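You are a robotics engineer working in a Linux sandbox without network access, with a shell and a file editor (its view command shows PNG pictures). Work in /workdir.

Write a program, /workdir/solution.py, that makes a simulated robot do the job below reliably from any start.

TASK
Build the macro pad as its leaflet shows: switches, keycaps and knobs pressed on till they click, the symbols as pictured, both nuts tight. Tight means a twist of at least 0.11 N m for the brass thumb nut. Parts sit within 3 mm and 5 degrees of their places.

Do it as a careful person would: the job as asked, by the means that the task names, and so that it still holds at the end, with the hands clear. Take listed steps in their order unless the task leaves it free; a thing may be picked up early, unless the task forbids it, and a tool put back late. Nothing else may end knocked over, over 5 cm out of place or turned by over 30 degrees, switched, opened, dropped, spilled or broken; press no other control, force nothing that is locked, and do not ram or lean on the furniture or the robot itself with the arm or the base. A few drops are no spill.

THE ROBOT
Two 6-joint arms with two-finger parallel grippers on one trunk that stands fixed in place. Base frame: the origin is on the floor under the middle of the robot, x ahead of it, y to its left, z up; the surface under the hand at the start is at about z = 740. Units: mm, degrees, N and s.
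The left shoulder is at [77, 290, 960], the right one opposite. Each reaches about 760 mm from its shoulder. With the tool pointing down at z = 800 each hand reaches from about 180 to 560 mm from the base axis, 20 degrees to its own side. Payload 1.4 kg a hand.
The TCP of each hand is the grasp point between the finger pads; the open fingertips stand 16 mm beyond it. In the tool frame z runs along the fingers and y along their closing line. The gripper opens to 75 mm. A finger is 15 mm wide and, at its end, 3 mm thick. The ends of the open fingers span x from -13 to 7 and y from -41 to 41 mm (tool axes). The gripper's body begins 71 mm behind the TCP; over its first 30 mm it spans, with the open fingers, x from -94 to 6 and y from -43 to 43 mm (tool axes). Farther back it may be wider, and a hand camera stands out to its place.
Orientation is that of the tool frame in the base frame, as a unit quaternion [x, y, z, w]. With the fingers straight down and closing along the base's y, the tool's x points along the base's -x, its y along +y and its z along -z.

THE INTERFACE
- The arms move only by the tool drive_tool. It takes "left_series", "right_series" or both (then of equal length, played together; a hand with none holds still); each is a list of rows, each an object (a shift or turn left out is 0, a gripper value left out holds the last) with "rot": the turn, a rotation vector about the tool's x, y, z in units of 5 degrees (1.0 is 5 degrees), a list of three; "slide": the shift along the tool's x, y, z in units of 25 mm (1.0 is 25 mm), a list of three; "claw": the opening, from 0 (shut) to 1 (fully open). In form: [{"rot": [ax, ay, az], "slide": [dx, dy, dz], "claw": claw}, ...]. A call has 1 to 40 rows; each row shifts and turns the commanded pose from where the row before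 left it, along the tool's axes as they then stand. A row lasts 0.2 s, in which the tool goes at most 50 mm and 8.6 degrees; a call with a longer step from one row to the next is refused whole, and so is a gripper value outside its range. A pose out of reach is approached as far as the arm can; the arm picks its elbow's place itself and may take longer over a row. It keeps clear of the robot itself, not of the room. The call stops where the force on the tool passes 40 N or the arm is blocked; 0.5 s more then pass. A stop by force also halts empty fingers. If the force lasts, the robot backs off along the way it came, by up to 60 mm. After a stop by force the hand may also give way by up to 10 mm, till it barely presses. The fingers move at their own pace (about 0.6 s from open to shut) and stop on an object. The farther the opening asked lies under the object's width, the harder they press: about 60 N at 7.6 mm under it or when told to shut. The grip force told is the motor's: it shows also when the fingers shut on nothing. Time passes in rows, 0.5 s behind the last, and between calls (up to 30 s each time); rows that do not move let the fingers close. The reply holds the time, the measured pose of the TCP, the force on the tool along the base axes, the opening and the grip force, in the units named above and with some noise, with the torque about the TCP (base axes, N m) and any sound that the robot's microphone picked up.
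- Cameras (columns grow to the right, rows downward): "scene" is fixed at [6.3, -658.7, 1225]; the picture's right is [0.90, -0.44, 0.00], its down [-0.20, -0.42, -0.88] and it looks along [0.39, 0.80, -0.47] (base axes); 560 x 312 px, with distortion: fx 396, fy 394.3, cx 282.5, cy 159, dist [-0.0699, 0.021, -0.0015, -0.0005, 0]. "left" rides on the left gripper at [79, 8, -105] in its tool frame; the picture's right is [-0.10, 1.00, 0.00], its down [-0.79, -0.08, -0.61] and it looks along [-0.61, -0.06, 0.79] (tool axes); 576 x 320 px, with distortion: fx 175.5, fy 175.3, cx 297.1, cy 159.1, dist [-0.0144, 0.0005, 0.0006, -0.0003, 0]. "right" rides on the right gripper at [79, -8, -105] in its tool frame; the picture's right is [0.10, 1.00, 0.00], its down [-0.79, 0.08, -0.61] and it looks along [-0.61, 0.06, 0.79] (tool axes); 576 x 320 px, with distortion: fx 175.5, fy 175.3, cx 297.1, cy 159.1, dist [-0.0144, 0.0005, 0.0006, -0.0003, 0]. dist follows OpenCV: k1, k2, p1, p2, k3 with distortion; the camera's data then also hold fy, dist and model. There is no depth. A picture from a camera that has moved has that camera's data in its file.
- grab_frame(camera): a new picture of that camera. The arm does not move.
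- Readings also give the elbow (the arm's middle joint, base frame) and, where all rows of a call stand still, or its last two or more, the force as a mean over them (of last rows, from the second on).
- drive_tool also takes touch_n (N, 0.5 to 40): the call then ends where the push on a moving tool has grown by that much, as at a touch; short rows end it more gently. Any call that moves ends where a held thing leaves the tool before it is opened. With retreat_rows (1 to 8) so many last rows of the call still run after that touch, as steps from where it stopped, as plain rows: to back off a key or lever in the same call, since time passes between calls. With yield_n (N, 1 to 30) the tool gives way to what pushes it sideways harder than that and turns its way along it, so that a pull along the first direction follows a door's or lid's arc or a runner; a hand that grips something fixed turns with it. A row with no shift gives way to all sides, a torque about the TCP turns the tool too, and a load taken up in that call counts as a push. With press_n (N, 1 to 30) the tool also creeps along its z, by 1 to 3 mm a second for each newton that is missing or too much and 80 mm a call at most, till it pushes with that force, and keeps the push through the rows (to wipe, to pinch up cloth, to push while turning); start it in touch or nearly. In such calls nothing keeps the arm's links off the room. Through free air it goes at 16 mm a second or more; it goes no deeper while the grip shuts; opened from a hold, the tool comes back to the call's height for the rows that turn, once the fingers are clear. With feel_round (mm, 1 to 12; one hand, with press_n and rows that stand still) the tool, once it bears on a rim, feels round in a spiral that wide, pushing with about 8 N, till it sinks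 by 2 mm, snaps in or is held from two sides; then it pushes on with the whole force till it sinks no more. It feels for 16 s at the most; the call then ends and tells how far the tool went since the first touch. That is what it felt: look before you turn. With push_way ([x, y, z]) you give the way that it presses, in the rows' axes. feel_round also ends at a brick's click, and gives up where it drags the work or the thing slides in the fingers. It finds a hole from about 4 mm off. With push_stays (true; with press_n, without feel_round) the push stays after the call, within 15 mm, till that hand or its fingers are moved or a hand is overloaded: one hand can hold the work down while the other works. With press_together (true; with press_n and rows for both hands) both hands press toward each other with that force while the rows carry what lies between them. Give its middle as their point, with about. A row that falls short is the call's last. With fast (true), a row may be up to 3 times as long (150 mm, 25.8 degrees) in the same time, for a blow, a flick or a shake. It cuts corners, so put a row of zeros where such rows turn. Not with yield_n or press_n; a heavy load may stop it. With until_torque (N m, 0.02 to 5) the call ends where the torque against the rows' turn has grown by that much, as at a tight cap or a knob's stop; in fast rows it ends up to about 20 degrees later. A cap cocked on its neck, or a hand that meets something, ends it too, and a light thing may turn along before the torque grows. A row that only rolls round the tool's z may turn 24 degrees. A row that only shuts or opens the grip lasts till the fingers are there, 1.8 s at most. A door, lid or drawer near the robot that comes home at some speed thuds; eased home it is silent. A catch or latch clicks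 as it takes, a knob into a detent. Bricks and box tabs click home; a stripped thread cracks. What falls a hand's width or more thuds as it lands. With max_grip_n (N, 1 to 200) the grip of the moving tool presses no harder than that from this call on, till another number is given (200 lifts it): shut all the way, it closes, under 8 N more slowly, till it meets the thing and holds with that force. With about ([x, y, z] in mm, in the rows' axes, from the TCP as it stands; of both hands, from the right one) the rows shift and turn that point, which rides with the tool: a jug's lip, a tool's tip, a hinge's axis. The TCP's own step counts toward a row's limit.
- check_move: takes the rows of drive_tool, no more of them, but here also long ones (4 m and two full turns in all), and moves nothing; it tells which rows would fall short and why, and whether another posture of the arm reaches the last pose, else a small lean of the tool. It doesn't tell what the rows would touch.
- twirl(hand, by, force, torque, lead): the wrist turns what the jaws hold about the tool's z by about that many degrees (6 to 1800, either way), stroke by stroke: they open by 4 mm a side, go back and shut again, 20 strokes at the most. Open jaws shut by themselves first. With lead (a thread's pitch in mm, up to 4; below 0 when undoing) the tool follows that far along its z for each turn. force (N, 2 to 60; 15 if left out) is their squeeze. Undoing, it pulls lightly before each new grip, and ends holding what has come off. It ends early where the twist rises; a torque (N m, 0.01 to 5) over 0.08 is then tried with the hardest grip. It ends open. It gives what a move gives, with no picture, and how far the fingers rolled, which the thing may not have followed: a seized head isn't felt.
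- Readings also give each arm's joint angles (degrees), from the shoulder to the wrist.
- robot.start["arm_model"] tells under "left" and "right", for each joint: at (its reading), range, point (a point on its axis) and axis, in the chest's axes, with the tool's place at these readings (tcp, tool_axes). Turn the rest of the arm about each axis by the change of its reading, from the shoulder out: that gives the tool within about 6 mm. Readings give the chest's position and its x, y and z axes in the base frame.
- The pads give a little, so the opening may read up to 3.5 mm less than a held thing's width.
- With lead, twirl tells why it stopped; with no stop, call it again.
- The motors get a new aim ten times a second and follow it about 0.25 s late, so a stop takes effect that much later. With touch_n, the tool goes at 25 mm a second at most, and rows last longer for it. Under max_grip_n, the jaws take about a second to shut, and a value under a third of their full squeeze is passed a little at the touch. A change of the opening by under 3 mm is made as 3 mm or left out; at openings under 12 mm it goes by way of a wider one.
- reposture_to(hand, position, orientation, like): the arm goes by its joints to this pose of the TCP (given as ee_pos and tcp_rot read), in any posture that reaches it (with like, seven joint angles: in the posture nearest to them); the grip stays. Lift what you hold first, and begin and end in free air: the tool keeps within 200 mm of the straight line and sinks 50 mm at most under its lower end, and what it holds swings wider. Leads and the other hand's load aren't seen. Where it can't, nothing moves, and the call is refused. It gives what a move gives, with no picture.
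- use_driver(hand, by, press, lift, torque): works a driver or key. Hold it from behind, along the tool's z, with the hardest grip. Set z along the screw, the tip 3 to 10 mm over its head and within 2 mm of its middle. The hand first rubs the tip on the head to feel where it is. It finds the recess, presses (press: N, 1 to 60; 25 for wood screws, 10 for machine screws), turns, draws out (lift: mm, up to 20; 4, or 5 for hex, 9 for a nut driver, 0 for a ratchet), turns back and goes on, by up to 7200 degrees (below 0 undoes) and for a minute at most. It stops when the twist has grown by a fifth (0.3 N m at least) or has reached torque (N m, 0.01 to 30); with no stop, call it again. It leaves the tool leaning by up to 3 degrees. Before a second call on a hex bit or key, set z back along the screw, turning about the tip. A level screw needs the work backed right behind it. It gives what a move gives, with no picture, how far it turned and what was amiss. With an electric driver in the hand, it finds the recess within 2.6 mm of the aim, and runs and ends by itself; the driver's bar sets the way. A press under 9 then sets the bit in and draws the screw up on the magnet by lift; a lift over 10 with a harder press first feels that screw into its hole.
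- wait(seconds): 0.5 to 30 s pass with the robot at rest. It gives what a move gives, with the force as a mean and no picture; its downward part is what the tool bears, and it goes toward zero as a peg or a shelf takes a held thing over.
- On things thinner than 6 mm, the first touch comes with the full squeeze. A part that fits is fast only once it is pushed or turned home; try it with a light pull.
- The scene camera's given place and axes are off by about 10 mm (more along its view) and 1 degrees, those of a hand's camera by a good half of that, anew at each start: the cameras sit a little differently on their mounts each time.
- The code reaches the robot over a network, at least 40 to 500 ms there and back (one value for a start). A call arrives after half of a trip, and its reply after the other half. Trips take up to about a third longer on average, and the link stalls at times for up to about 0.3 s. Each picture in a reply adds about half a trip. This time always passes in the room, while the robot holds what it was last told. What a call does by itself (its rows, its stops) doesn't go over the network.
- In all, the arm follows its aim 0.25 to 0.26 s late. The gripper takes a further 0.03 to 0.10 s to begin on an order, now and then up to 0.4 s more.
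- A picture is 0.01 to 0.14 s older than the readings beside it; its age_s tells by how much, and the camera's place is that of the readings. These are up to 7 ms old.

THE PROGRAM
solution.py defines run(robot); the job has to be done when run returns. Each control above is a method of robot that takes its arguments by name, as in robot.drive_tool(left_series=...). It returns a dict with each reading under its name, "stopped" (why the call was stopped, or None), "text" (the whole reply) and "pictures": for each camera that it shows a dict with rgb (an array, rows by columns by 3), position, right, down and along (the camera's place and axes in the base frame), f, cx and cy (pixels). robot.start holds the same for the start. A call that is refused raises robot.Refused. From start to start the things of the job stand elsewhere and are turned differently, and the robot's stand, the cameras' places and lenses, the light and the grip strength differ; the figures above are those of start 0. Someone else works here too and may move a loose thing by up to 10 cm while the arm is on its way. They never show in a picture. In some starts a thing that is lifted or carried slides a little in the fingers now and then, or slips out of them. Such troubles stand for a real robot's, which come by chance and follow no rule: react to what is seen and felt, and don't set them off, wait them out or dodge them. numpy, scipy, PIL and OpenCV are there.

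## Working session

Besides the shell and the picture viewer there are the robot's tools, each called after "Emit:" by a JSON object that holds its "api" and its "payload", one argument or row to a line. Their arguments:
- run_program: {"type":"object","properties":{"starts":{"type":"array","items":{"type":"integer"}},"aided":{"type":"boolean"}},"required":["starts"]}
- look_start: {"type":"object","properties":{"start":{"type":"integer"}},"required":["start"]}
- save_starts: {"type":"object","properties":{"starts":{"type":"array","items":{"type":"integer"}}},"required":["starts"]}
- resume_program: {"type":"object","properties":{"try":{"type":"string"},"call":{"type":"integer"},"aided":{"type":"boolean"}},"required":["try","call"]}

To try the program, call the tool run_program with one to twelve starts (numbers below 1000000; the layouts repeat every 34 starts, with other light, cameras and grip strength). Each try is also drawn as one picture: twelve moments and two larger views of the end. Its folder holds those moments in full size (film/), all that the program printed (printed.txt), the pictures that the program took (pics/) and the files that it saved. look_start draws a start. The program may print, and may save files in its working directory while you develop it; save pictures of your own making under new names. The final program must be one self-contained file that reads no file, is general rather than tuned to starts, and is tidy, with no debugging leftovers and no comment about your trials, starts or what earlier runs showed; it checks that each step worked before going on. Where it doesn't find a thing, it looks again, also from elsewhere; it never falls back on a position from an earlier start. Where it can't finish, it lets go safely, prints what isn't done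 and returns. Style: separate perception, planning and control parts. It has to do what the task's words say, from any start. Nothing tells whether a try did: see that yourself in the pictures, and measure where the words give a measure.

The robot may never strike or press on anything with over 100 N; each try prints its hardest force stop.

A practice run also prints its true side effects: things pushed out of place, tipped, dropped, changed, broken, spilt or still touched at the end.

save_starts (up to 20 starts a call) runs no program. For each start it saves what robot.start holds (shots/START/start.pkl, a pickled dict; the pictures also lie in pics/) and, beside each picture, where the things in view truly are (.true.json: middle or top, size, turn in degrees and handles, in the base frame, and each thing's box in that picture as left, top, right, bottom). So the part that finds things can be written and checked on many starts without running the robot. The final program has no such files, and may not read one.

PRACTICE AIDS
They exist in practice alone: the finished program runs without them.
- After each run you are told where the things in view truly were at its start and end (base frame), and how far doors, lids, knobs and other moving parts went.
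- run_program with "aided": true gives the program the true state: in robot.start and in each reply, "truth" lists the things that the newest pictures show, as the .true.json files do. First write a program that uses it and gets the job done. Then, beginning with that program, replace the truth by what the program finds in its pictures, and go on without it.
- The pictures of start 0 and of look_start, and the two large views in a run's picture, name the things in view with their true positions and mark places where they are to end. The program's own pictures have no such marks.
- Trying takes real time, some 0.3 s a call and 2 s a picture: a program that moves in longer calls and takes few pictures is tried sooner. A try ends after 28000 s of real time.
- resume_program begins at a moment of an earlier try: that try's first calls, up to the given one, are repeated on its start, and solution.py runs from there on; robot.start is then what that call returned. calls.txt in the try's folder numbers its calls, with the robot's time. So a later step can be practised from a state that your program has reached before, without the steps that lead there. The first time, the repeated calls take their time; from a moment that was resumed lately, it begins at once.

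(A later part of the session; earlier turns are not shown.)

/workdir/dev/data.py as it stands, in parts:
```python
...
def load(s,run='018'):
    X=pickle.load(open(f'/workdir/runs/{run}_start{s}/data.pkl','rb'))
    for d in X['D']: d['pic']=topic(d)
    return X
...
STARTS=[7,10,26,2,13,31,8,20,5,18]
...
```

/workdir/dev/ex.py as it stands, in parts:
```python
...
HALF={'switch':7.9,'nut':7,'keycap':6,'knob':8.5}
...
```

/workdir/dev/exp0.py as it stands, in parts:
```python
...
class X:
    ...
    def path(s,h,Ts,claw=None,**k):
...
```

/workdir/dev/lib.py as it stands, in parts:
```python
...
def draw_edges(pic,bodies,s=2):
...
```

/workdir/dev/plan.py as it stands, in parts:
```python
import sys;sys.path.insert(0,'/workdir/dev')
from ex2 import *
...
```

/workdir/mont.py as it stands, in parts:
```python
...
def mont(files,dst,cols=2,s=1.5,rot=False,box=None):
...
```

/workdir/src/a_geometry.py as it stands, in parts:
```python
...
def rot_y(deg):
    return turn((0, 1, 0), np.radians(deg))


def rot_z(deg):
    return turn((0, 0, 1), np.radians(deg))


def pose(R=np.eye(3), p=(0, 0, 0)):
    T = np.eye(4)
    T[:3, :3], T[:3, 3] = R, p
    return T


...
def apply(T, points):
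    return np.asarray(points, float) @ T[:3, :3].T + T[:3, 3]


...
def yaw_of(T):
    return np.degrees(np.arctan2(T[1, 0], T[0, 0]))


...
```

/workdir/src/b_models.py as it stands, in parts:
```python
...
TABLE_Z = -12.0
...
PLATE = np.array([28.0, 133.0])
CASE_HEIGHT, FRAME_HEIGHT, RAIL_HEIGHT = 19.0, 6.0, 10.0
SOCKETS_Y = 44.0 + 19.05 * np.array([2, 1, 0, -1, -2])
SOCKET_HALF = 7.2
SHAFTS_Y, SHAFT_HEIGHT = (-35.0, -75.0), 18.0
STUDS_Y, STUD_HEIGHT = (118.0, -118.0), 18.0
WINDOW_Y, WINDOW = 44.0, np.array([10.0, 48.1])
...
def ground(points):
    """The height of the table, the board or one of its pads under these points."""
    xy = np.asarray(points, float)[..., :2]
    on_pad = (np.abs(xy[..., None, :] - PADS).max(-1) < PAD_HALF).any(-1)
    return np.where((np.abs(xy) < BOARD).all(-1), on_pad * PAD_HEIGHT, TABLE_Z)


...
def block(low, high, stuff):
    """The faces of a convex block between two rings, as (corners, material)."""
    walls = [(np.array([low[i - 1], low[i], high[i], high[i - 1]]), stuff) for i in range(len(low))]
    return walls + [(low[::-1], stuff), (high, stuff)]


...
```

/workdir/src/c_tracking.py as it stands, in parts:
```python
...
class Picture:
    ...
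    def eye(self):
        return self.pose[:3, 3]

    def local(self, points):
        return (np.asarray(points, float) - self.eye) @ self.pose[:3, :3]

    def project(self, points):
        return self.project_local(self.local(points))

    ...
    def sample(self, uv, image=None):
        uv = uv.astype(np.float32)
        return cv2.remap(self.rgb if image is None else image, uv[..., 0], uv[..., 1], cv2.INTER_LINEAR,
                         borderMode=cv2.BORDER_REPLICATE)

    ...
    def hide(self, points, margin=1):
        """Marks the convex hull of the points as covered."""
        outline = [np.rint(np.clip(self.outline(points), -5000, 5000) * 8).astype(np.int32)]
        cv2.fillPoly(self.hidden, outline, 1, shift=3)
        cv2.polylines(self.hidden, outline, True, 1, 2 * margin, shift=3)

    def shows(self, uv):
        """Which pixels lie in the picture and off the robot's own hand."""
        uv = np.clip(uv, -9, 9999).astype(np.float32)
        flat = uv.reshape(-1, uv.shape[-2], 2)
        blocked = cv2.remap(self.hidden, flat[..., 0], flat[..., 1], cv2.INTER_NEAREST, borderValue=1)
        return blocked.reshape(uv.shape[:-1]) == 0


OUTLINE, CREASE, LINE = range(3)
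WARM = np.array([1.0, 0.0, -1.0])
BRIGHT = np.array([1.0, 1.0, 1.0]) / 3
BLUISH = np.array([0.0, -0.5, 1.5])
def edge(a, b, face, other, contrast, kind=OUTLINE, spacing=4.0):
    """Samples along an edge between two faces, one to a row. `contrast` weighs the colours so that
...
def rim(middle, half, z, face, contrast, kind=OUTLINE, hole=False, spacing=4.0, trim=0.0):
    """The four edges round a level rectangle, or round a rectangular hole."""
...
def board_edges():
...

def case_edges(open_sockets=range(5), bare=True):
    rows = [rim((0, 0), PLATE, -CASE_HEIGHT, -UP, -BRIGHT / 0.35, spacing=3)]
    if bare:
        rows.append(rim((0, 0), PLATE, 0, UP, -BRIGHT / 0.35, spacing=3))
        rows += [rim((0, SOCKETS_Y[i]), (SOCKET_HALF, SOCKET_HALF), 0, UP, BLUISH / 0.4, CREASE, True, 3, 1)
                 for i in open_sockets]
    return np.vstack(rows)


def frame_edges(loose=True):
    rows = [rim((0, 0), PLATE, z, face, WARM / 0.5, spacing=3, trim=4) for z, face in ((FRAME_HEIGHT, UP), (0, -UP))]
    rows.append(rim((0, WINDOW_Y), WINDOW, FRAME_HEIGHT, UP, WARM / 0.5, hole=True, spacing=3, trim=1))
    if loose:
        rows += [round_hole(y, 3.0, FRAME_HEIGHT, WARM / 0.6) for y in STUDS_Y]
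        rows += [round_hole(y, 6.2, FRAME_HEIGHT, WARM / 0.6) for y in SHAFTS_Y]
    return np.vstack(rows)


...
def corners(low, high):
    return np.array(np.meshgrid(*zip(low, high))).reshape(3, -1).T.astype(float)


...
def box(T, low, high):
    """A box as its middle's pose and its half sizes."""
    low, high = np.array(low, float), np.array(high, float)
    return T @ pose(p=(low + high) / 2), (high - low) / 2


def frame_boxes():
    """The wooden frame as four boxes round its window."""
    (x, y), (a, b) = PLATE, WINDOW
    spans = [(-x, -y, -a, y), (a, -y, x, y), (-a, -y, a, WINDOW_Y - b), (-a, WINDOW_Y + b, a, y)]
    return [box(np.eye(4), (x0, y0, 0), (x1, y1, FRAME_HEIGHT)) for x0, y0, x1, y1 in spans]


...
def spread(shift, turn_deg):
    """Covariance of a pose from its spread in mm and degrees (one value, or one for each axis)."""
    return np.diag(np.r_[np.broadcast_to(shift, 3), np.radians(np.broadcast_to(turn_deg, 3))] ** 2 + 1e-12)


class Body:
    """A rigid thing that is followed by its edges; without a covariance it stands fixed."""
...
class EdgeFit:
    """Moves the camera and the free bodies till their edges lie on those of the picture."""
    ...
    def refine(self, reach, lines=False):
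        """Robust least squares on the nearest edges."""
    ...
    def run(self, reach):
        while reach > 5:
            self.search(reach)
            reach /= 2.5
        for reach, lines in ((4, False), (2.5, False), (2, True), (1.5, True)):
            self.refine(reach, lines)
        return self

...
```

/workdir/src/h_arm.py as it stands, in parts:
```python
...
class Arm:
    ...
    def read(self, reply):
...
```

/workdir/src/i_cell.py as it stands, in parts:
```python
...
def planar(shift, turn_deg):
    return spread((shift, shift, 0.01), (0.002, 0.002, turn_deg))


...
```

View /workdir/v/a.png

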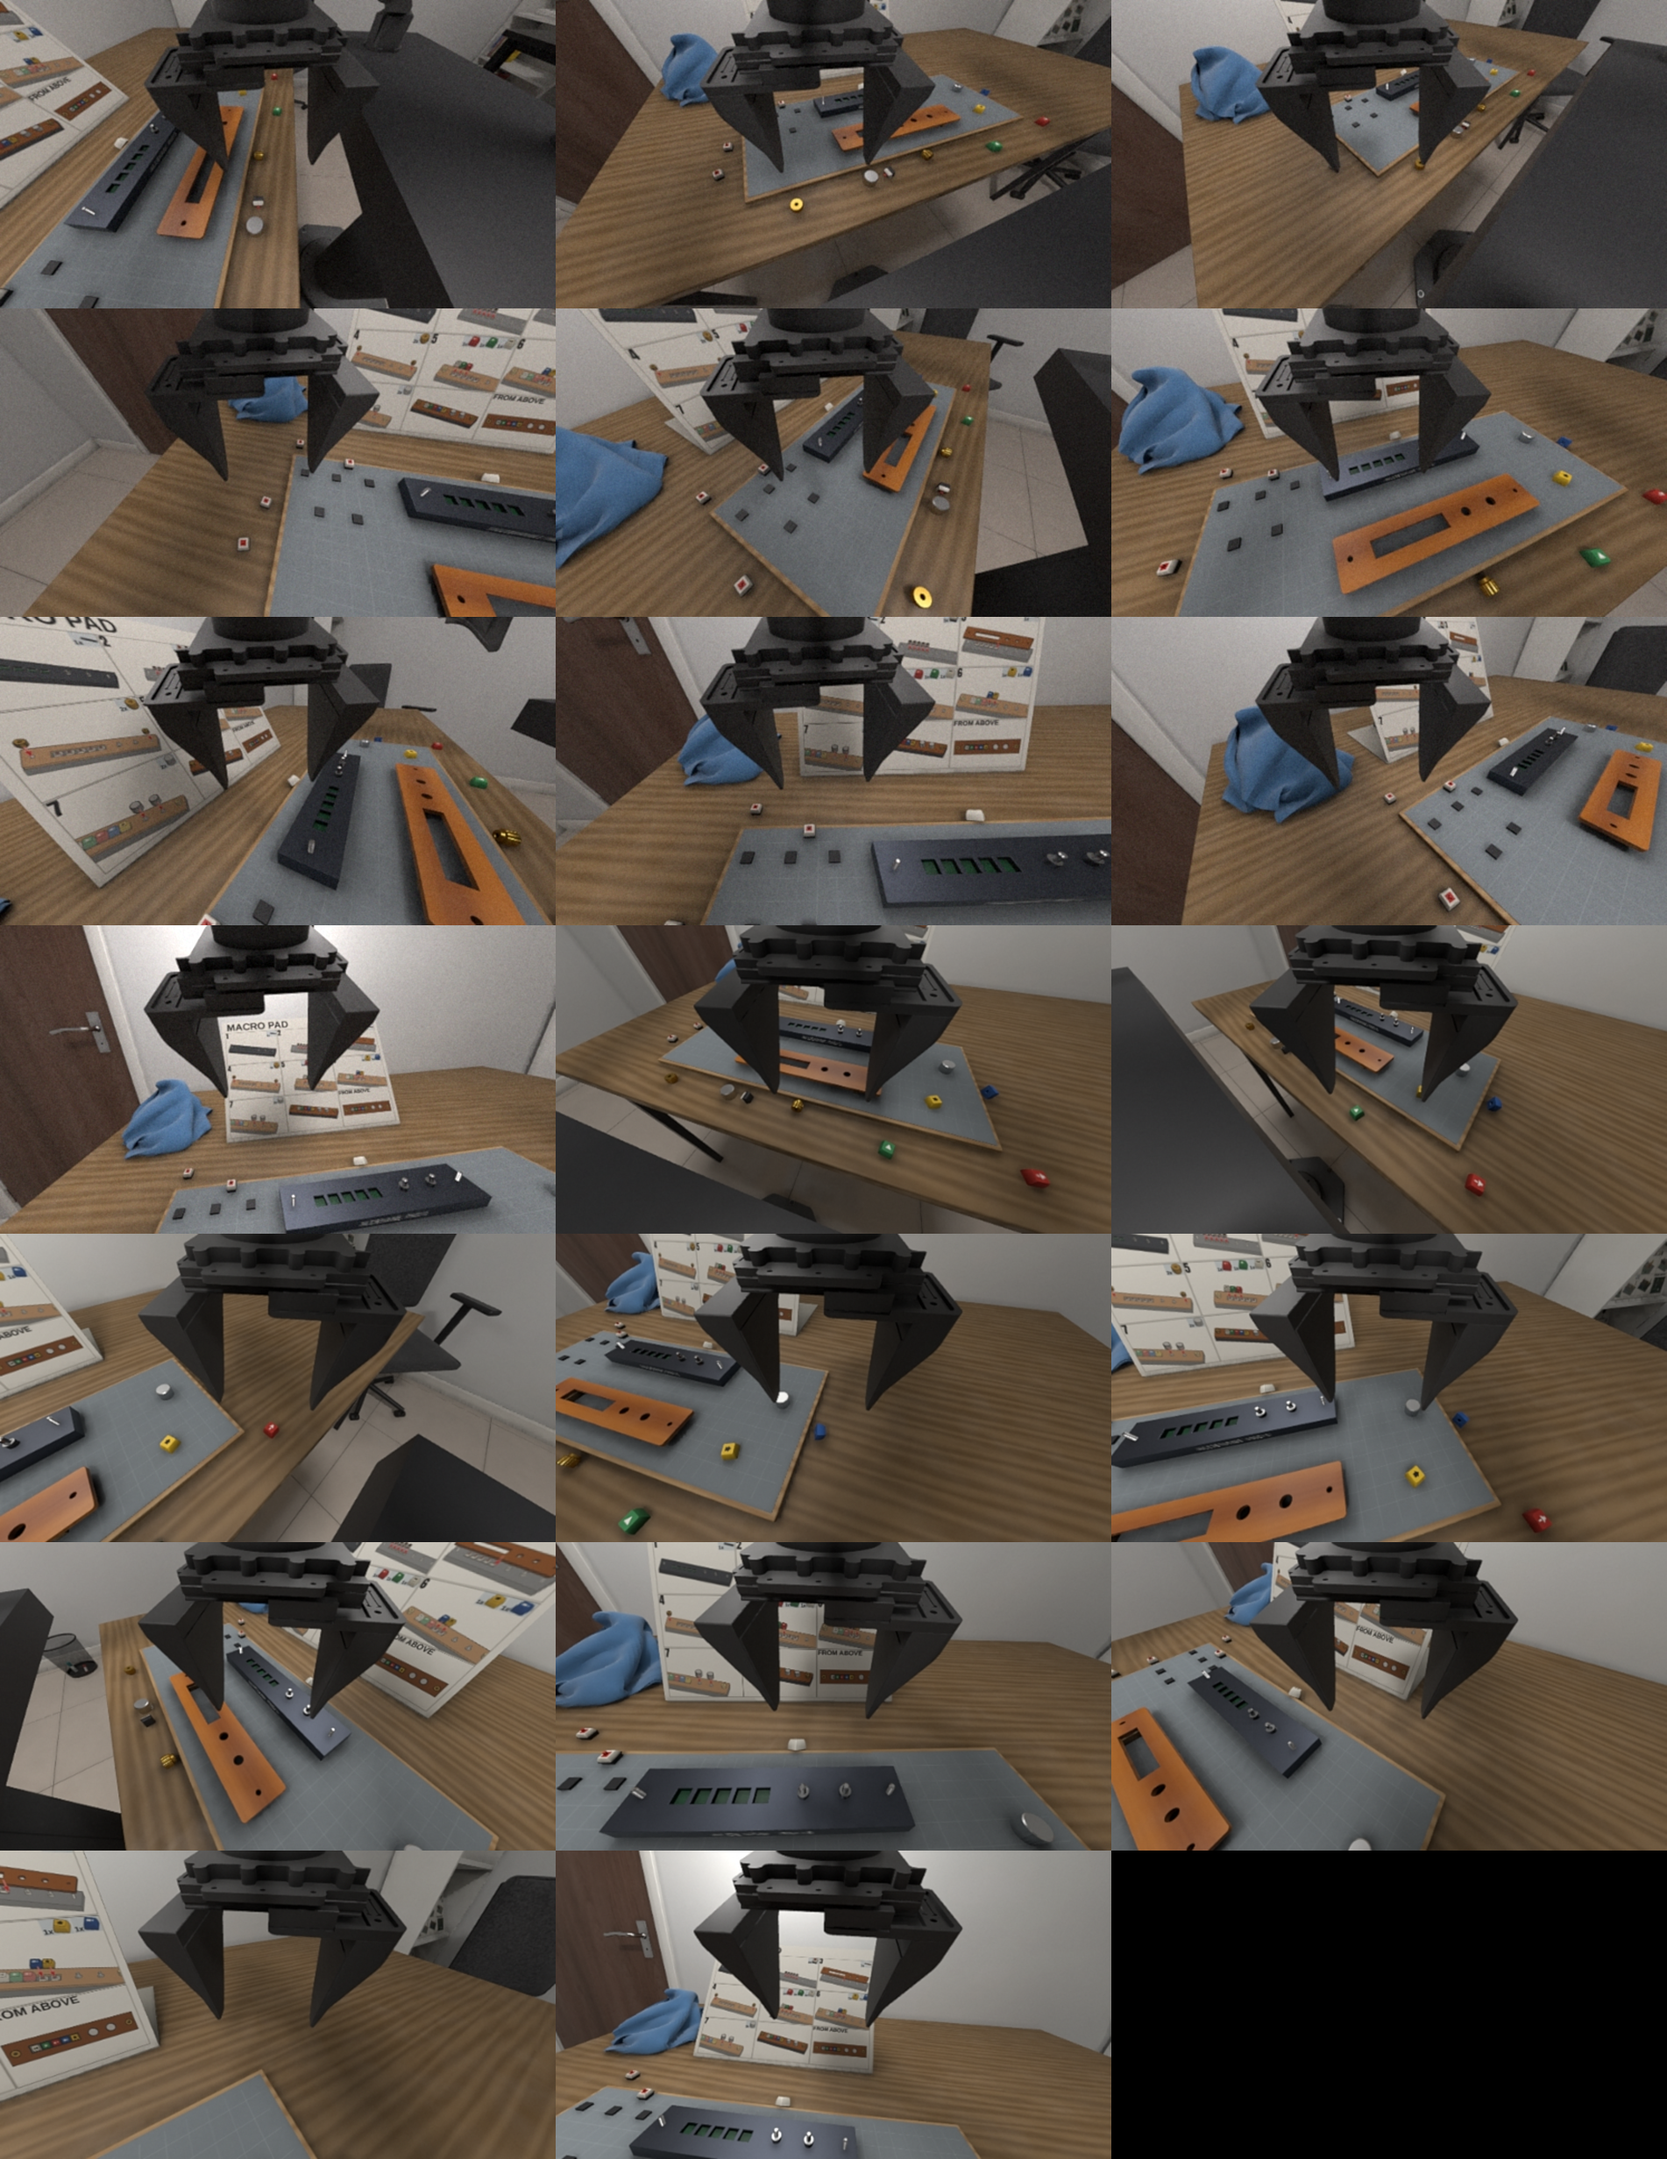

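```bash
cd /workdir; python3 - <<'E'
import re
p='src/b_models.py';s=open(p).read()
s=s.replace("CASE_HEIGHT, FRAME_HEIGHT, RAIL_HEIGHT = 19.0, 6.0, 10.0","CASE_HEIGHT, CASE_FEET, FRAME_HEIGHT, RAIL_HEIGHT = 20.0, 1.5, 6.0, 10.0")
s=s.replace("SHAFTS_Y, SHAFT_HEIGHT = (-35.0, -75.0), 18.0","SHAFTS_Y, SHAFT_HEIGHT = (-35.0, -75.0), 16.0").replace("STUDS_Y, STUD_HEIGHT = (118.0, -118.0), 18.0","STUDS_Y, STUD_HEIGHT = (118.0, -118.0), 14.0")
open(p,'w').write(s)
p='src/c_tracking.py';s=open(p).read()
s=s.replace("""    rows = [rim((0, 0), PLATE, -CASE_HEIGHT, -UP, -BRIGHT / 0.35, spacing=3)]
    if bare:
        rows.append(rim((0, 0), PLATE, 0, UP, -BRIGHT / 0.35, spacing=3))
        rows += [rim((0, SOCKETS_Y[i]), (SOCKET_HALF, SOCKET_HALF), 0, UP, BLUISH / 0.4, CREASE, True, 3, 1)
                 for i in open_sockets]
    return np.vstack(rows)""","""    rows = [rim((0, 0), PLATE - 0.5, CASE_FEET - CASE_HEIGHT, -UP, -BRIGHT / 0.35, spacing=7),
            rim((0, 0), PLATE + (0.3, -0.1), -0.35, UP, -BRIGHT / 0.35, spacing=3)]
    rows += [rim((0, SOCKETS_Y[i]), (SOCKET_HALF + 0.1,) * 2, 0, UP, BLUISH / 0.4, CREASE, True, 3, 1)
             for i in open_sockets]
    return np.vstack(rows)""").replace("def case_edges(open_sockets=range(5), bare=True):","def case_edges(open_sockets=range(5)):")
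open(p,'w').write(s)
E
cat > /tmp/a.py <<'E'
import sys; sys.path.insert(0,'/workdir/dev')
from data import *
rows=[];C=[]
for s in STARTS[:8]:
    X=load(s)
    for d in X['D']:
        p=d['pic']
        if not d['located'] or np.linalg.norm(p.eye-(0,0,20))>250: continue
        scr=[box(pose(p=(55,0,20)),(-29,-134,-20),(29,134,1)),box(pose(p=(-60,0,0)),(-27,-132,10),(27,132,15))]
        f=EdgeFit(p,spread(.7,.25),[Body(board_edges())],scr).run(4)
        b=Body(case_edges(),pose(p=(55,0,20)),spread((2,2,.001),(.001,.001,.5)),[box(np.eye(4),(*-PLATE,-20),(*PLATE,0))]);F=EdgeFit(p,spread(.001,.0001),[b],scr[1:]).run(4)
        if b.found>60: C.append((*(b.pose[:2,3]-(55,0)),yaw_of(b.pose),*((p.eye[:2]-(55,0))/(p.eye[2]-20))))
        groups={'low':rim((0,0),PLATE,0,-UP,WARM/.5,spacing=3,trim=4),'top':rim((0,0),PLATE,6,UP,WARM/.5,spacing=3,trim=4),
          'win':rim((0, WINDOW_Y), WINDOW, FRAME_HEIGHT, UP, WARM / 0.5, hole=True, spacing=3, trim=1)}
        for name,E in groups.items():
            for side in ((1,0),(-1,0),(0,1),(0,-1)):
                e=E[(E[:,9:11]@side)>.5]
                b=Body(e,pose(p=(-60,0,10)),spread((3*abs(side[0])+.001,3*abs(side[1])+.001,.001),.001),frame_boxes())
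                F=EdgeFit(p,spread(.001,.0001),[b],scr[:1]);F.refine(3);F.refine(2)
                if b.found>=5 and b.found>.6*b.seen:
                    m=apply(b.pose,e[:,:3]).mean(0);v=p.eye-m
                    rows.append((name,side,(b.pose[:2,3]-(-60,0))@side,(v[:2]@side)/v[2]))
C=np.array(C);print('case',len(C),C.mean(0),C.std(0),np.polyfit(C[:,3],C[:,0],1),np.polyfit(C[:,4],C[:,1],1))
for name in ('low','top','win'):
    for side in ((1,0),(-1,0),(0,1),(0,-1)):
        R=np.array([r[2:] for r in rows if r[:2]==(name,side)])
        if len(R)>5:
            k=np.abs(R[:,1])<2;R=R[k];c=np.polyfit(R[:,1],R[:,0],1)
            print(name,side,len(R),'slope,offset',c,'mean',R.mean(0),'range',R[:,1].min().round(1),R[:,1].max().round(1),'sd',(R[:,0]-np.polyval(c,R[:,1])).std().round(2))
E
python3 /tmp/a.py
cat > /tmp/b.py <<'E'
import sys; sys.path.insert(0,'/workdir/dev')
from data import *
ims=[]
def leaf_edges(w,h):
    c=-WARM/.3;n=(-1,0,0)
    return np.vstack([edge((0,-w,1),(0,w,1),n,(0,0,-1),c,CREASE,8)]+[edge((0,s*w,5),(0,s*w,h),n,(0,s,0),c,CREASE,8) for s in(-1,1)])
for s in STARTS:
    X=load(s);b=Body(leaf_edges(210,90),pose(rot_y(26),(215,0,TABLE_Z)),spread((25,50,.01),(.002,.002,5)));out=[]
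    V=[d for d in X['D'] if d['tag'] in('leaflet',) and d['located']]+[d for d in X['D'] if d['tag'] in('survey',) and d['located'] and d['pose'][0,3]>-20]
    for i,d in enumerate(V):
        p=d['pic'];T=b.pose;F=EdgeFit(p,spread(.3,.15),[b]).run(40 if i<2 else 8)
        if b.found>.5*b.seen and b.found>8: b.covariance=F.block(b)+planar(1,.3)*(10 if i==0 else 1)
        else: b.pose=T
        out.append((int(b.found),int(b.seen)))
    print(s,b.pose[:2,3],yaw_of(b.pose).round(1),out)
    ims.append(draw_edges(V[0]['pic'],[b],1)[::-1,::-1][40:260,100:476])
mont(ims,'/workdir/v/a.png',4,1.2)
E
python3 /tmp/b.py
```

```text
case 66 [ 0.19  0.03  0.   -0.56  0.15] [0.43 0.58 0.12 0.91 1.16] [-0.02  0.18] [ 0.34 -0.02]
low (1, 0) 10 slope,offset [-2.1   0.76] mean [-1.13  0.9 ] range 0.1 1.8 sd 1.03
low (-1, 0) 19 slope,offset [-0.48 -0.55] mean [-0.75  0.41] range 0.0 1.2 sd 0.26
top (1, 0) 32 slope,offset [-0.15 -0.  ] mean [ 0.11 -0.74] range -1.8 -0.2 sd 0.19
top (-1, 0) 8 slope,offset [-0.85 -0.23] mean [ 0.42 -0.77] range -1.8 -0.0 sd 1.17
top (0, 1) 18 slope,offset [0.06 0.09] mean [ 0.04 -0.76] range -1.9 -0.1 sd 0.17
top (0, -1) 17 slope,offset [ 0.25 -0.16] mean [-0.39 -0.9 ] range -1.7 -0.1 sd 0.17
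win (1, 0) 22 slope,offset [-0.65 -0.03] mean [ 0.34 -0.58] range -1.4 -0.1 sd 0.15
win (-1, 0) 5 slope,offset [-1.62 -1.13] mean [ 0.98 -1.3 ] range -1.8 -0.5 sd 1.15
win (0, 1) 9 slope,offset [-0.12  0.29] mean [ 0.36 -0.6 ] range -1.2 -0.0 sd 0.34
win (0, -1) 8 slope,offset [0.51 0.23] mean [ 0.1  -0.26] range -0.7 -0.0 sd 0.23
7 [225.45  11.55] -4.3 [(51, 74), (54, 74), (24, 69), (49, 71), (16, 47), (38, 62), (1, 33), (13, 36)]
10 [214.87 -24.13] 7.9 [(64, 74), (62, 74), (51, 72), (49, 68), (50, 57), (17, 27), (29, 42)]
26 [229.49  22.14] -0.2 [(64, 74), (62, 74), (60, 71), (54, 70), (19, 34), (45, 54), (9, 31), (20, 31)]
2 [226.5  -15.49] 5.0 [(70, 74), (64, 74), (54, 74), (48, 69), (2, 11), (41, 56), (36, 49), (18, 34)]
13 [215.04 -31.25] 2.7 [(71, 74), (69, 74), (46, 64), (58, 61), (39, 47), (28, 45), (29, 34)]
31 [230.14   9.36] -0.4 [(70, 74), (61, 74), (55, 62), (60, 68), (35, 52), (49, 63), (25, 30), (27, 38)]
8 [223.34  -3.35] 3.5 [(56, 74), (66, 74), (47, 74), (43, 71), (1, 15), (47, 58), (25, 26), (23, 35)]
20 [234.17  -4.93] -8.9 [(70, 74), (71, 74), (50, 59), (55, 57), (36, 49), (52, 59), (34, 41), (29, 41)]
5 [220.57  11.99] -3.9 [(47, 74), (45, 74), (26, 58), (33, 58), (34, 58), (32, 63), (26, 42), (25, 45)]
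18 [227.99 -24.05] -1.4 [(70, 74), (63, 74), (64, 74), (25, 32)]
```

View /workdir/v/a.png

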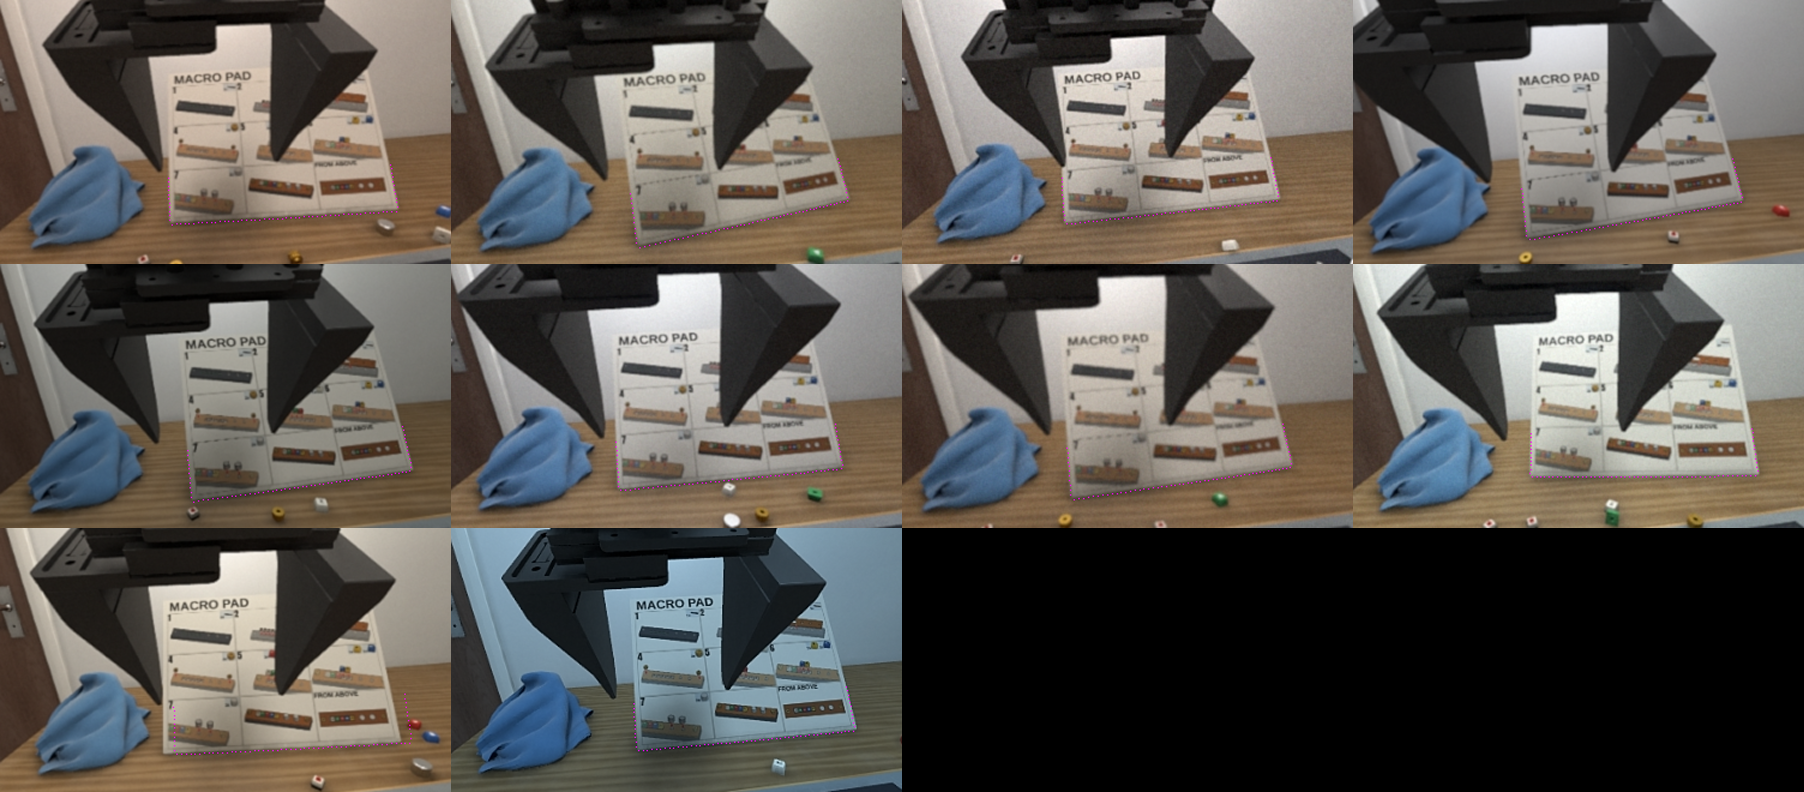

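```bash
cd /workdir; python3 - <<'E'
p='src/c_tracking.py';s=open(p).read()
s=s.replace("""    rows = [rim((0, 0), PLATE, z, face, WARM / 0.5, spacing=3, trim=4) for z, face in ((FRAME_HEIGHT, UP), (0, -UP))]
    rows.append(rim((0, WINDOW_Y), WINDOW, FRAME_HEIGHT, UP, WARM / 0.5, hole=True, spacing=3, trim=1))
""","""    rows = [rim((0, 0), PLATE, FRAME_HEIGHT, UP, WARM / 0.5, spacing=3, trim=4),
            rim((0, 0), PLATE - 0.5, 0.4, -UP, WARM / 0.5, spacing=5, trim=4),
            rim((0, WINDOW_Y), WINDOW - 0.2, FRAME_HEIGHT, UP, WARM / 0.5, hole=True, spacing=3, trim=1)]
""")
open(p,'w').write(s)
E
cat > src/f_survey.py <<'E'


# =============================================================================
# Perception: what lies on the table
# =============================================================================
class TopView:
    """A grid over the table on which pictures are laid, to find spots that differ from all round them."""
    CELL = 2.5
    SCALE = np.array([0.45, 0.13, 0.22], np.float32)

    def __init__(self, ground):
        x, y = np.arange(-280, 360, self.CELL), np.arange(-500, 501, self.CELL)
        xy = np.stack(np.meshgrid(x, y, indexing="ij"), -1)
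        self.points = np.dstack([xy, ground(xy) + 7])
        self.on_board = (np.abs(xy) < BOARD).all(-1)
        self.total, self.weight = np.zeros(xy.shape[:2]), np.zeros(xy.shape[:2])

    def _colours(self, picture, uv):
        """Brightness and two measures of hue, scaled so that the grain of the wood stays under 1."""
        red, green, blue = np.moveaxis(np.log(picture.sample(uv) + 12), -1, 0)
        return np.dstack([(red + green + blue) / 3, red - green - 0.45 * (red - blue), red - blue]) / self.SCALE

    def add(self, picture, solids):
        """Lays in one picture; what the known solids cover in it is left out."""
        own = picture.hidden.copy()
        for T, half in solids:
            points = apply(T, corners(-half, half))
            if picture.local(points)[:, 2].min() > 10:
                picture.hide(points)
        uv, ray = picture.project(self.points), picture.eye - self.points
        far = np.linalg.norm(ray, axis=-1)
        sharp = (picture.local(self.points)[..., 2] > 50) & (far < 480) & (ray[..., 2] > 0.42 * far)
        valid = picture.shows(uv) & sharp
        picture.hidden = own
        colours = self._colours(picture, np.clip(uv, -9, 999))
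        usual = np.zeros(valid.shape, bool)
        for area in (self.on_board, ~self.on_board & (np.abs(self.points[..., :2]) < BOARD + 70).all(-1)):
            if (valid & area).sum() > 200:
                odd = (colours - np.median(colours[valid & area], 0)) * (0.5, 1, 1)
                usual |= valid & (np.linalg.norm(odd, axis=-1) < 1.3)
        score, sides = np.full(valid.shape, 3.0), np.zeros(valid.shape)
        for way in ((1, 0), (-1, 0), (0, 1), (0, -1)):
            gaps = [np.where(np.roll(valid, np.multiply(way, k), (0, 1)),
                             np.linalg.norm(colours - np.roll(colours, np.multiply(way, k), (0, 1)), axis=-1), -1)
                    for k in (9, 14)]
            gap = np.maximum(*gaps)
            score, sides = np.minimum(score, np.where(gap < 0, 3, gap)), sides + (gap >= 0)
        weight = valid * (sides >= 3) * (300 / far) ** 2 * ray[..., 2] / far
        plain = cv2.blur(usual.astype(float), (29, 29)) / (cv2.blur(valid.astype(float), (29, 29)) + 1e-6)
        self.total += weight * score * np.clip(4 * plain - 1, 0, 1)
        self.weight += weight

    def spots(self, least=0.7):
        """The places that stand out, the clearest first, as (score, point)."""
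        score = cv2.GaussianBlur(self.total, (0, 0), 1.6) / (cv2.GaussianBlur(self.weight, (0, 0), 1.6) + 0.3)
        self.score = score.copy()
        found = []
        while score.max() > least:
            at = np.unravel_index(score.argmax(), score.shape)
            found.append((score[at], self.points[at]))
            score[np.linalg.norm(self.points[..., :2] - self.points[at][:2], axis=-1) < 17] = 0
        return found
E
cat > dev/det.py <<'E'
from data import *
for a in sys.argv[1:]: exec(a)
ims=[];LEAF={7:(225,11,-4.3),10:(215,-24,7.9),26:(229,22,0),2:(226,-15,5),13:(215,-31,2.7),31:(230,9,0),8:(223,-3,3.5),20:(234,-5,-8.9),5:(222,30,-3),18:(228,-24,-1.4)}
for s in STARTS:
    X=load(s);t0=time.process_time();V=TopView(ground)
    sol=[box(pose(p=(55,y,20)),(-29,-20,-20),(29,20,1)) for y in np.linspace(-114,114,7)]+[box(pose(p=(-60,y,0)),(-29,-20,0),(29,20,17)) for y in np.linspace(-114,114,7)]
    sol+=[box(pose(p=(*pad, 0)), (-PAD_HALF, -PAD_HALF, 0), (PAD_HALF, PAD_HALF, PAD_HEIGHT)) for pad in PADS]+[box(pose(p=(55,y,20)),(-4,-4,0),(4,4,16)) for y in STUDS_Y+SHAFTS_Y]
    L=LEAF[s];sol+=[box(pose(rot_z(L[2])@rot_y(26),(L[0],L[1],-12)),(-2,y,z),(2,y+54,z+70)) for y in np.arange(-216,216,54) for z in (0,70,140)]
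    for d in X['D']:
        if d['tag']=='survey' and d['located']: V.add(d['pic'],sol)
    S=V.spots(.5);dt=time.process_time()-t0
    parts={tuple(t['p']):t for d in X['D'] if d['tag']=='survey' for t in d['truth'] if any(k in t['name'] for k in HALF)}
    hit=[];used=set()
    for t in parts.values():
        e=[np.linalg.norm(p[:2]-t['p'][:2]) for _,p in S];i=int(np.argmin(e));used.add(i) if e[i]<12 else 0;hit.append((round(S[i][0],1) if e[i]<12 else 0,round(e[i]),t['name'][:9],tuple(t['p'][:2].astype(int))))
    print(s,round(dt,1),len(parts),sorted(hit)[:3],'maxerr',max(h[1] for h in hit if h[0]),'false',[(round(S[i][0],1),*S[i][1][:2].astype(int)) for i in range(len(S)) if i not in used][:7])
    ims.append(np.repeat(np.clip(V.score[::-1,::-1]*120,0,255).astype(np.uint8)[...,None],3,-1))
mont(ims,'/workdir/v/a.png',4,1)
E
cd dev; python3 det.py | sed 's/np.int64//g; s/np.float64//g; s/[()]//g'
```

```text
7 1.6 14 [1.0, 9, 'white key', 138, -199, 1.3, 2, 'key switc', 156, 248, 1.5, 1, 'key switc', -68, 344] maxerr 9 false [1.5, 147, -197, 1.4, 290, 285, 1.3, -232, -455, 1.2, 100, -377, 1.2, 205, -267, 1.2, 307, 287, 1.1, 212, 420]
10 1.7 14 [0.8, 10, 'encoder k', -4, -50, 1.0, 4, 'key switc', -111, 248, 1.2, 7, 'key switc', 108, 163] maxerr 10 false [1.8, 115, -252, 1.4, 132, -47, 1.3, 277, 287, 1.2, 135, -65, 1.2, -235, -485, 1.2, 252, 472, 1.1, 262, 297]
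26 1.6 14 [0.8, 7, 'encoder k', 23, -247, 0.9, 10, 'white key', 127, -19, 1.1, 5, 'key switc', 105, 205] maxerr 10 false [1.3, -217, -445, 1.2, 212, 420, 1.1, 222, 322, 1.0, 135, -25, 1.0, 255, 475, 1.0, -257, -190, 1.0, -132, -340]
2 1.6 14 [0.7, 6, 'encoder k', 22, -230, 0.8, 8, 'encoder k', -130, -161, 1.2, 2, 'key switc', 173, -38] maxerr 8 false [1.2, 277, 287, 1.1, 217, -257, 1.1, -252, -485, 1.1, 175, 190, 1.1, 255, 475, 1.1, 220, 322, 1.0, 232, 452]
13 1.6 14 [1.0, 6, 'encoder k', -73, -298, 1.1, 6, 'encoder k', 50, -198, 1.3, 4, 'key switc', 174, 175] maxerr 6 false [1.4, 275, 287, 1.3, -237, -492, 1.1, 252, 470, 1.1, 260, 297, 1.1, -215, 425, 1.1, -232, -202, 1.1, 210, 412]
31 1.4 15 [0, 63, 'brass thu', -141, 354, 1.3, 3, 'key switc', 125, 316, 1.4, 3, 'key switc', 52, 190] maxerr 9 false [1.4, 275, 287, 1.1, 212, 350, 1.1, 212, 440, 1.1, 212, 415, 1.1, 252, 470, 1.0, 260, 297, 1.0, 235, 452]
8 1.7 14 [0.9, 3, 'white key', -33, -210, 1.0, 3, 'key switc', -118, 286, 1.1, 1, 'key switc', -112, 238] maxerr 7 false [1.7, 115, -277, 1.3, -220, -442, 1.1, 255, 475, 1.1, 285, 285, 1.1, 302, 285, 1.1, 175, 210, 1.1, 212, 420]
20 1.6 14 [1.0, 2, 'encoder k', -7, -189, 1.2, 1, 'key switc', -102, 223, 1.3, 1, 'key switc', 153, 251] maxerr 6 false [1.4, 275, 287, 1.2, 297, 285, 1.2, 165, -272, 1.2, 147, -365, 1.1, 210, 440, 1.0, 212, 347, 1.0, 212, 417]
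5 1.5 14 [1.4, 2, 'key switc', 141, 11, 1.4, 4, 'key switc', -139, 79, 1.4, 8, 'key switc', 90, 225] maxerr 8 false [1.3, 262, -245, 1.2, 277, 285, 1.2, 192, -237, 1.1, 212, 440, 1.1, 137, -155, 1.1, 212, 422, 1.1, 227, -237]
18 1.6 14 [1.5, 1, 'key switc', -145, 244, 1.5, 2, 'key switc', -65, 323, 1.5, 8, 'white key', 155, -35] maxerr 8 false [1.7, 187, -287, 1.3, 267, 295, 1.3, -232, -462, 1.2, 212, 422, 1.1, 212, 440, 1.0, -280, -207, 1.0, 220, 325]
```

View /workdir/v/a.png

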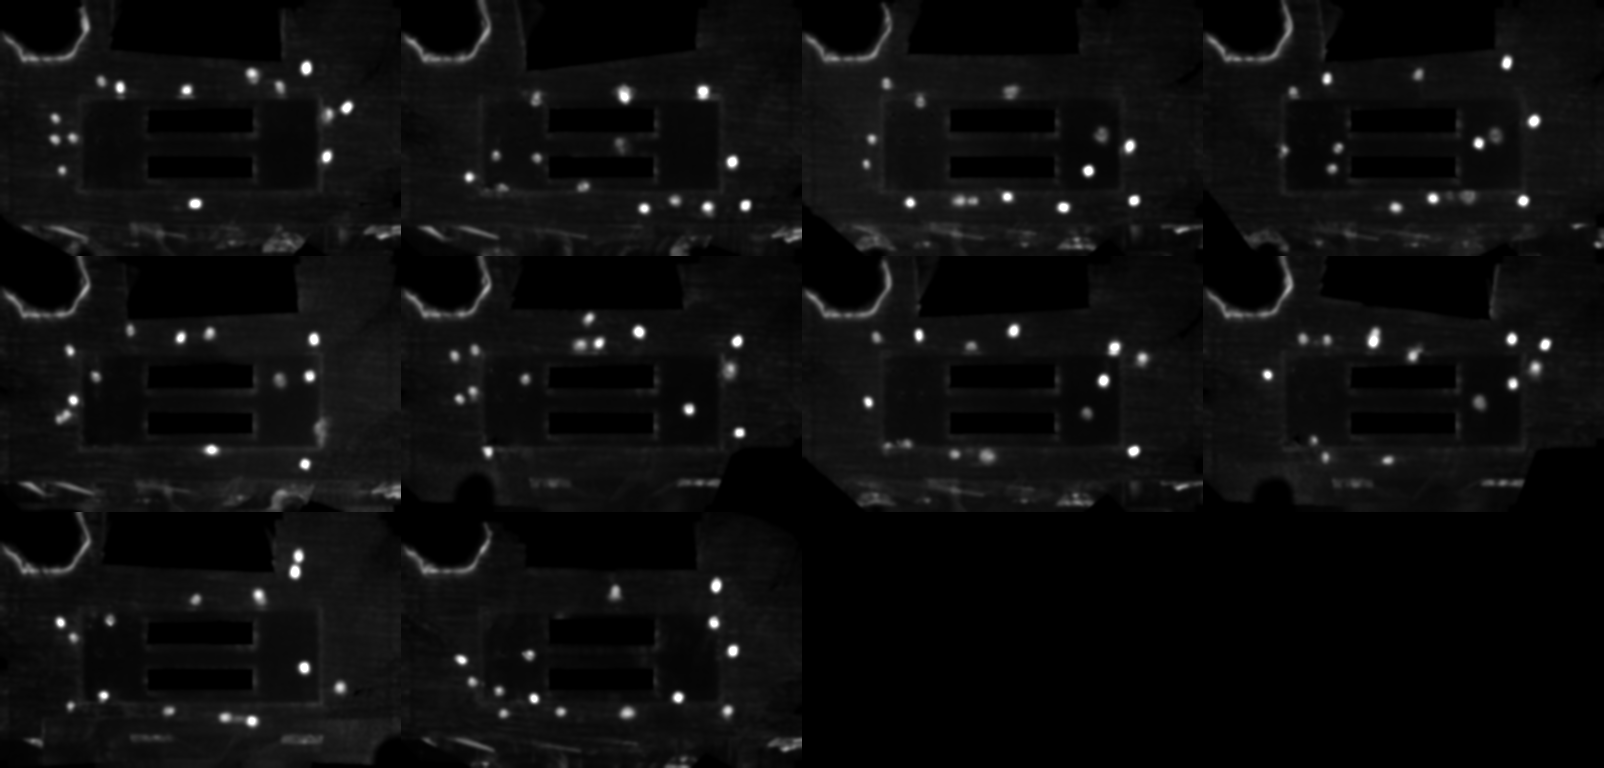

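```bash
cd /workdir; cat > src/f_survey.py <<'E'


# =============================================================================
# Perception: what lies on the table
# =============================================================================
class TopView:
    """A grid over the table on which pictures are laid, to find spots that differ from all round them."""
    CELL = 2.5

    def __init__(self, ground):
        x, y = np.arange(-280, 360, self.CELL), np.arange(-500, 501, self.CELL)
        xy = np.stack(np.meshgrid(x, y, indexing="ij"), -1)
        self.points = np.dstack([xy, ground(xy) + 7])
        self.on_board = (np.abs(xy) < BOARD).all(-1)
        self.by_board = ~self.on_board & (np.abs(xy) < BOARD + 70).all(-1)
        self.grain = np.where((np.abs(xy) < MAT - 8).all(-1)[..., None], (0.25, 0.1, 0.16), (0.45, 0.13, 0.22))
        self.weight, self.contrast, self.foreign = np.zeros((3, *xy.shape[:2]))

    def _visible(self, picture, uv, solids):
        own = picture.hidden.copy()
        for T, half in solids:
            for piece in pieces(T, half):
                if picture.local(piece)[:, 2].min() > 10:
                    picture.hide(piece)
        visible, picture.hidden = picture.shows(uv), own
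        return visible

    def add(self, picture, solids):
        """Lays in one picture; what the known solids cover in it is left out."""
        uv, ray = picture.project(self.points), picture.eye - self.points
        far = np.linalg.norm(ray, axis=-1)
        valid = (picture.local(self.points)[..., 2] > 50) & (far < 480) & (ray[..., 2] > 0.42 * far)
        valid &= self._visible(picture, uv, solids)
        red, green, blue = np.moveaxis(np.log(picture.sample(np.clip(uv, -9, 999)) + 12), -1, 0)
        colours = np.dstack([(red + green + blue) / 3, red - green - 0.45 * (red - blue), red - blue])
        usual = np.zeros(valid.shape, bool)
        for area in (self.on_board, self.by_board):
            if (valid & area).sum() > 200:
                odd = (colours - np.median(colours[valid & area], 0)) / (0.9, 0.13, 0.2)
                usual |= (np.linalg.norm(odd, axis=-1) < 1) & (self.on_board | (area is self.by_board))
        contrast, sides = np.full(valid.shape, 3.0), np.zeros(valid.shape)
        for way in np.array([(1, 0), (-1, 0), (0, 1), (0, -1)]):
            gap = np.max([np.where(np.roll(valid, k * way, (0, 1)), np.linalg.norm(
                (colours - np.roll(colours, k * way, (0, 1))) / self.grain, axis=-1), -1) for k in (9, 14)], 0)
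            contrast, sides = np.minimum(contrast, np.where(gap < 0, 3, gap)), sides + (gap >= 0)
        weight = valid * (sides >= 3) * (300 / far) ** 2 * ray[..., 2] / far
        self.weight += weight
        self.contrast += weight * contrast
        self.foreign += weight * ~usual

    def spots(self, least=0.6):
        """The places that stand out, the clearest first; wide areas that are neither mat nor wood are left out."""
        def disc(radius):
            return cv2.getStructuringElement(cv2.MORPH_ELLIPSE, (2 * round(radius / self.CELL) + 1,) * 2)

        foreign = ((self.foreign >= 0.5 * self.weight) & ~self.on_board).astype(np.uint8)
        foreign = cv2.erode(cv2.morphologyEx(foreign, cv2.MORPH_CLOSE, disc(5)), disc(28))
        score = cv2.GaussianBlur(self.contrast, (0, 0), 1.6) / (cv2.GaussianBlur(self.weight, (0, 0), 1.6) + 0.3)
        self.score = score * (1 - cv2.dilate(foreign & (self.weight > 0), disc(45)))
        peaks = (score == cv2.dilate(score, disc(9))) & (self.score > least)
        order = np.argsort(-score[peaks])
        return list(zip(score[peaks][order], self.points[peaks][order]))


def pieces(T, half, longest=45.0):
    """The corners of a box, cut into pieces short enough for the lens to keep their edges straight."""
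    cuts = [np.linspace(-size, size, int(size / longest) + 2) for size in half]
    return [apply(T, corners((cuts[0][i], cuts[1][j], cuts[2][k]), (cuts[0][i + 1], cuts[1][j + 1], cuts[2][k + 1])))
            for i, j, k in np.ndindex(*[len(cut) - 1 for cut in cuts])]
E
cd dev; python3 det.py | sed 's/np.int64//g; s/np.float64//g; s/[()]//g'
```

```text
7 1.7 14 [1.3, 2, 'key switc', 156, 248, 1.5, 1, 'key switc', -68, 344, 1.5, 10, 'white key', 138, -199] maxerr 10 false [0.6, -65, -135, 0.6, -212, 435, 0.5, 52, -135, 0.5, 22, -135]
10 1.7 14 [1.2, 4, 'key switc', -111, 248, 1.4, 10, 'encoder k', -4, -50, 1.5, 3, 'white key', -142, -184] maxerr 10 false [0.7, -67, -135, 0.7, 47, -135, 0.5, 22, -135]
26 1.7 14 [0.9, 10, 'white key', 127, -19, 1.3, 4, 'key switc', 151, 290, 1.3, 5, 'key switc', -144, 75] maxerr 10 false [1.5, 12, -247, 1.0, 135, -25, 0.6, 52, -137, 0.6, 22, -135, 0.5, -67, -135, 0.5, 55, 137]
2 1.5 14 [0.8, 5, 'encoder k', -130, -161, 1.2, 2, 'key switc', 173, -38, 1.2, 3, 'key switc', 129, 275] maxerr 6 false [1.3, 10, -230, 0.8, -130, -172, 0.7, 47, -137, 0.6, -67, -135, 0.6, 50, 135, 0.5, 22, -137]
13 1.3 14 [1.0, 6, 'encoder k', -73, -298, 1.3, 4, 'key switc', 174, 175, 1.4, 2, 'key switc', -49, 352] maxerr 6 false [0.7, 50, -135, 0.7, -65, -135, 0.6, 22, -132]
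31 1.5 15 [0, 72, 'brass thu', -141, 354, 1.3, 3, 'key switc', 125, 316, 1.5, 0, 'key switc', 110, 367] maxerr 9 false [0.8, -67, -135, 0.7, 45, -137, 0.6, 20, -132]
8 1.8 14 [1.0, 3, 'key switc', -118, 286, 1.1, 3, 'key switc', 132, 78, 1.2, 2, 'key switc', 156, 315] maxerr 7 false [0.8, 50, -135, 0.6, -67, -135, 0.5, 22, -135]
20 1.4 14 [0, 20, 'white key', 165, 71, 1.3, 1, 'key switc', 153, 251, 1.4, 1, 'key switc', 150, 191] maxerr 6 false [0.8, -65, -135, 0.7, 47, -137, 0.5, 22, -135, 0.5, 220, -220]
5 1.6 14 [1.4, 2, 'key switc', 141, 11, 1.4, 4, 'key switc', -139, 79, 1.5, 2, 'key switc', -126, 324] maxerr 8 false [0.7, 50, -137, 0.7, -157, -97, 0.7, -65, -135, 0.6, 22, -130]
18 1.6 14 [1.5, 1, 'key switc', -145, 244, 1.5, 2, 'key switc', -65, 323, 1.5, 8, 'white key', 155, -35] maxerr 8 false [0.7, -65, -135, 0.6, 52, -137, 0.6, 97, 102, 0.5, 25, -140]
```

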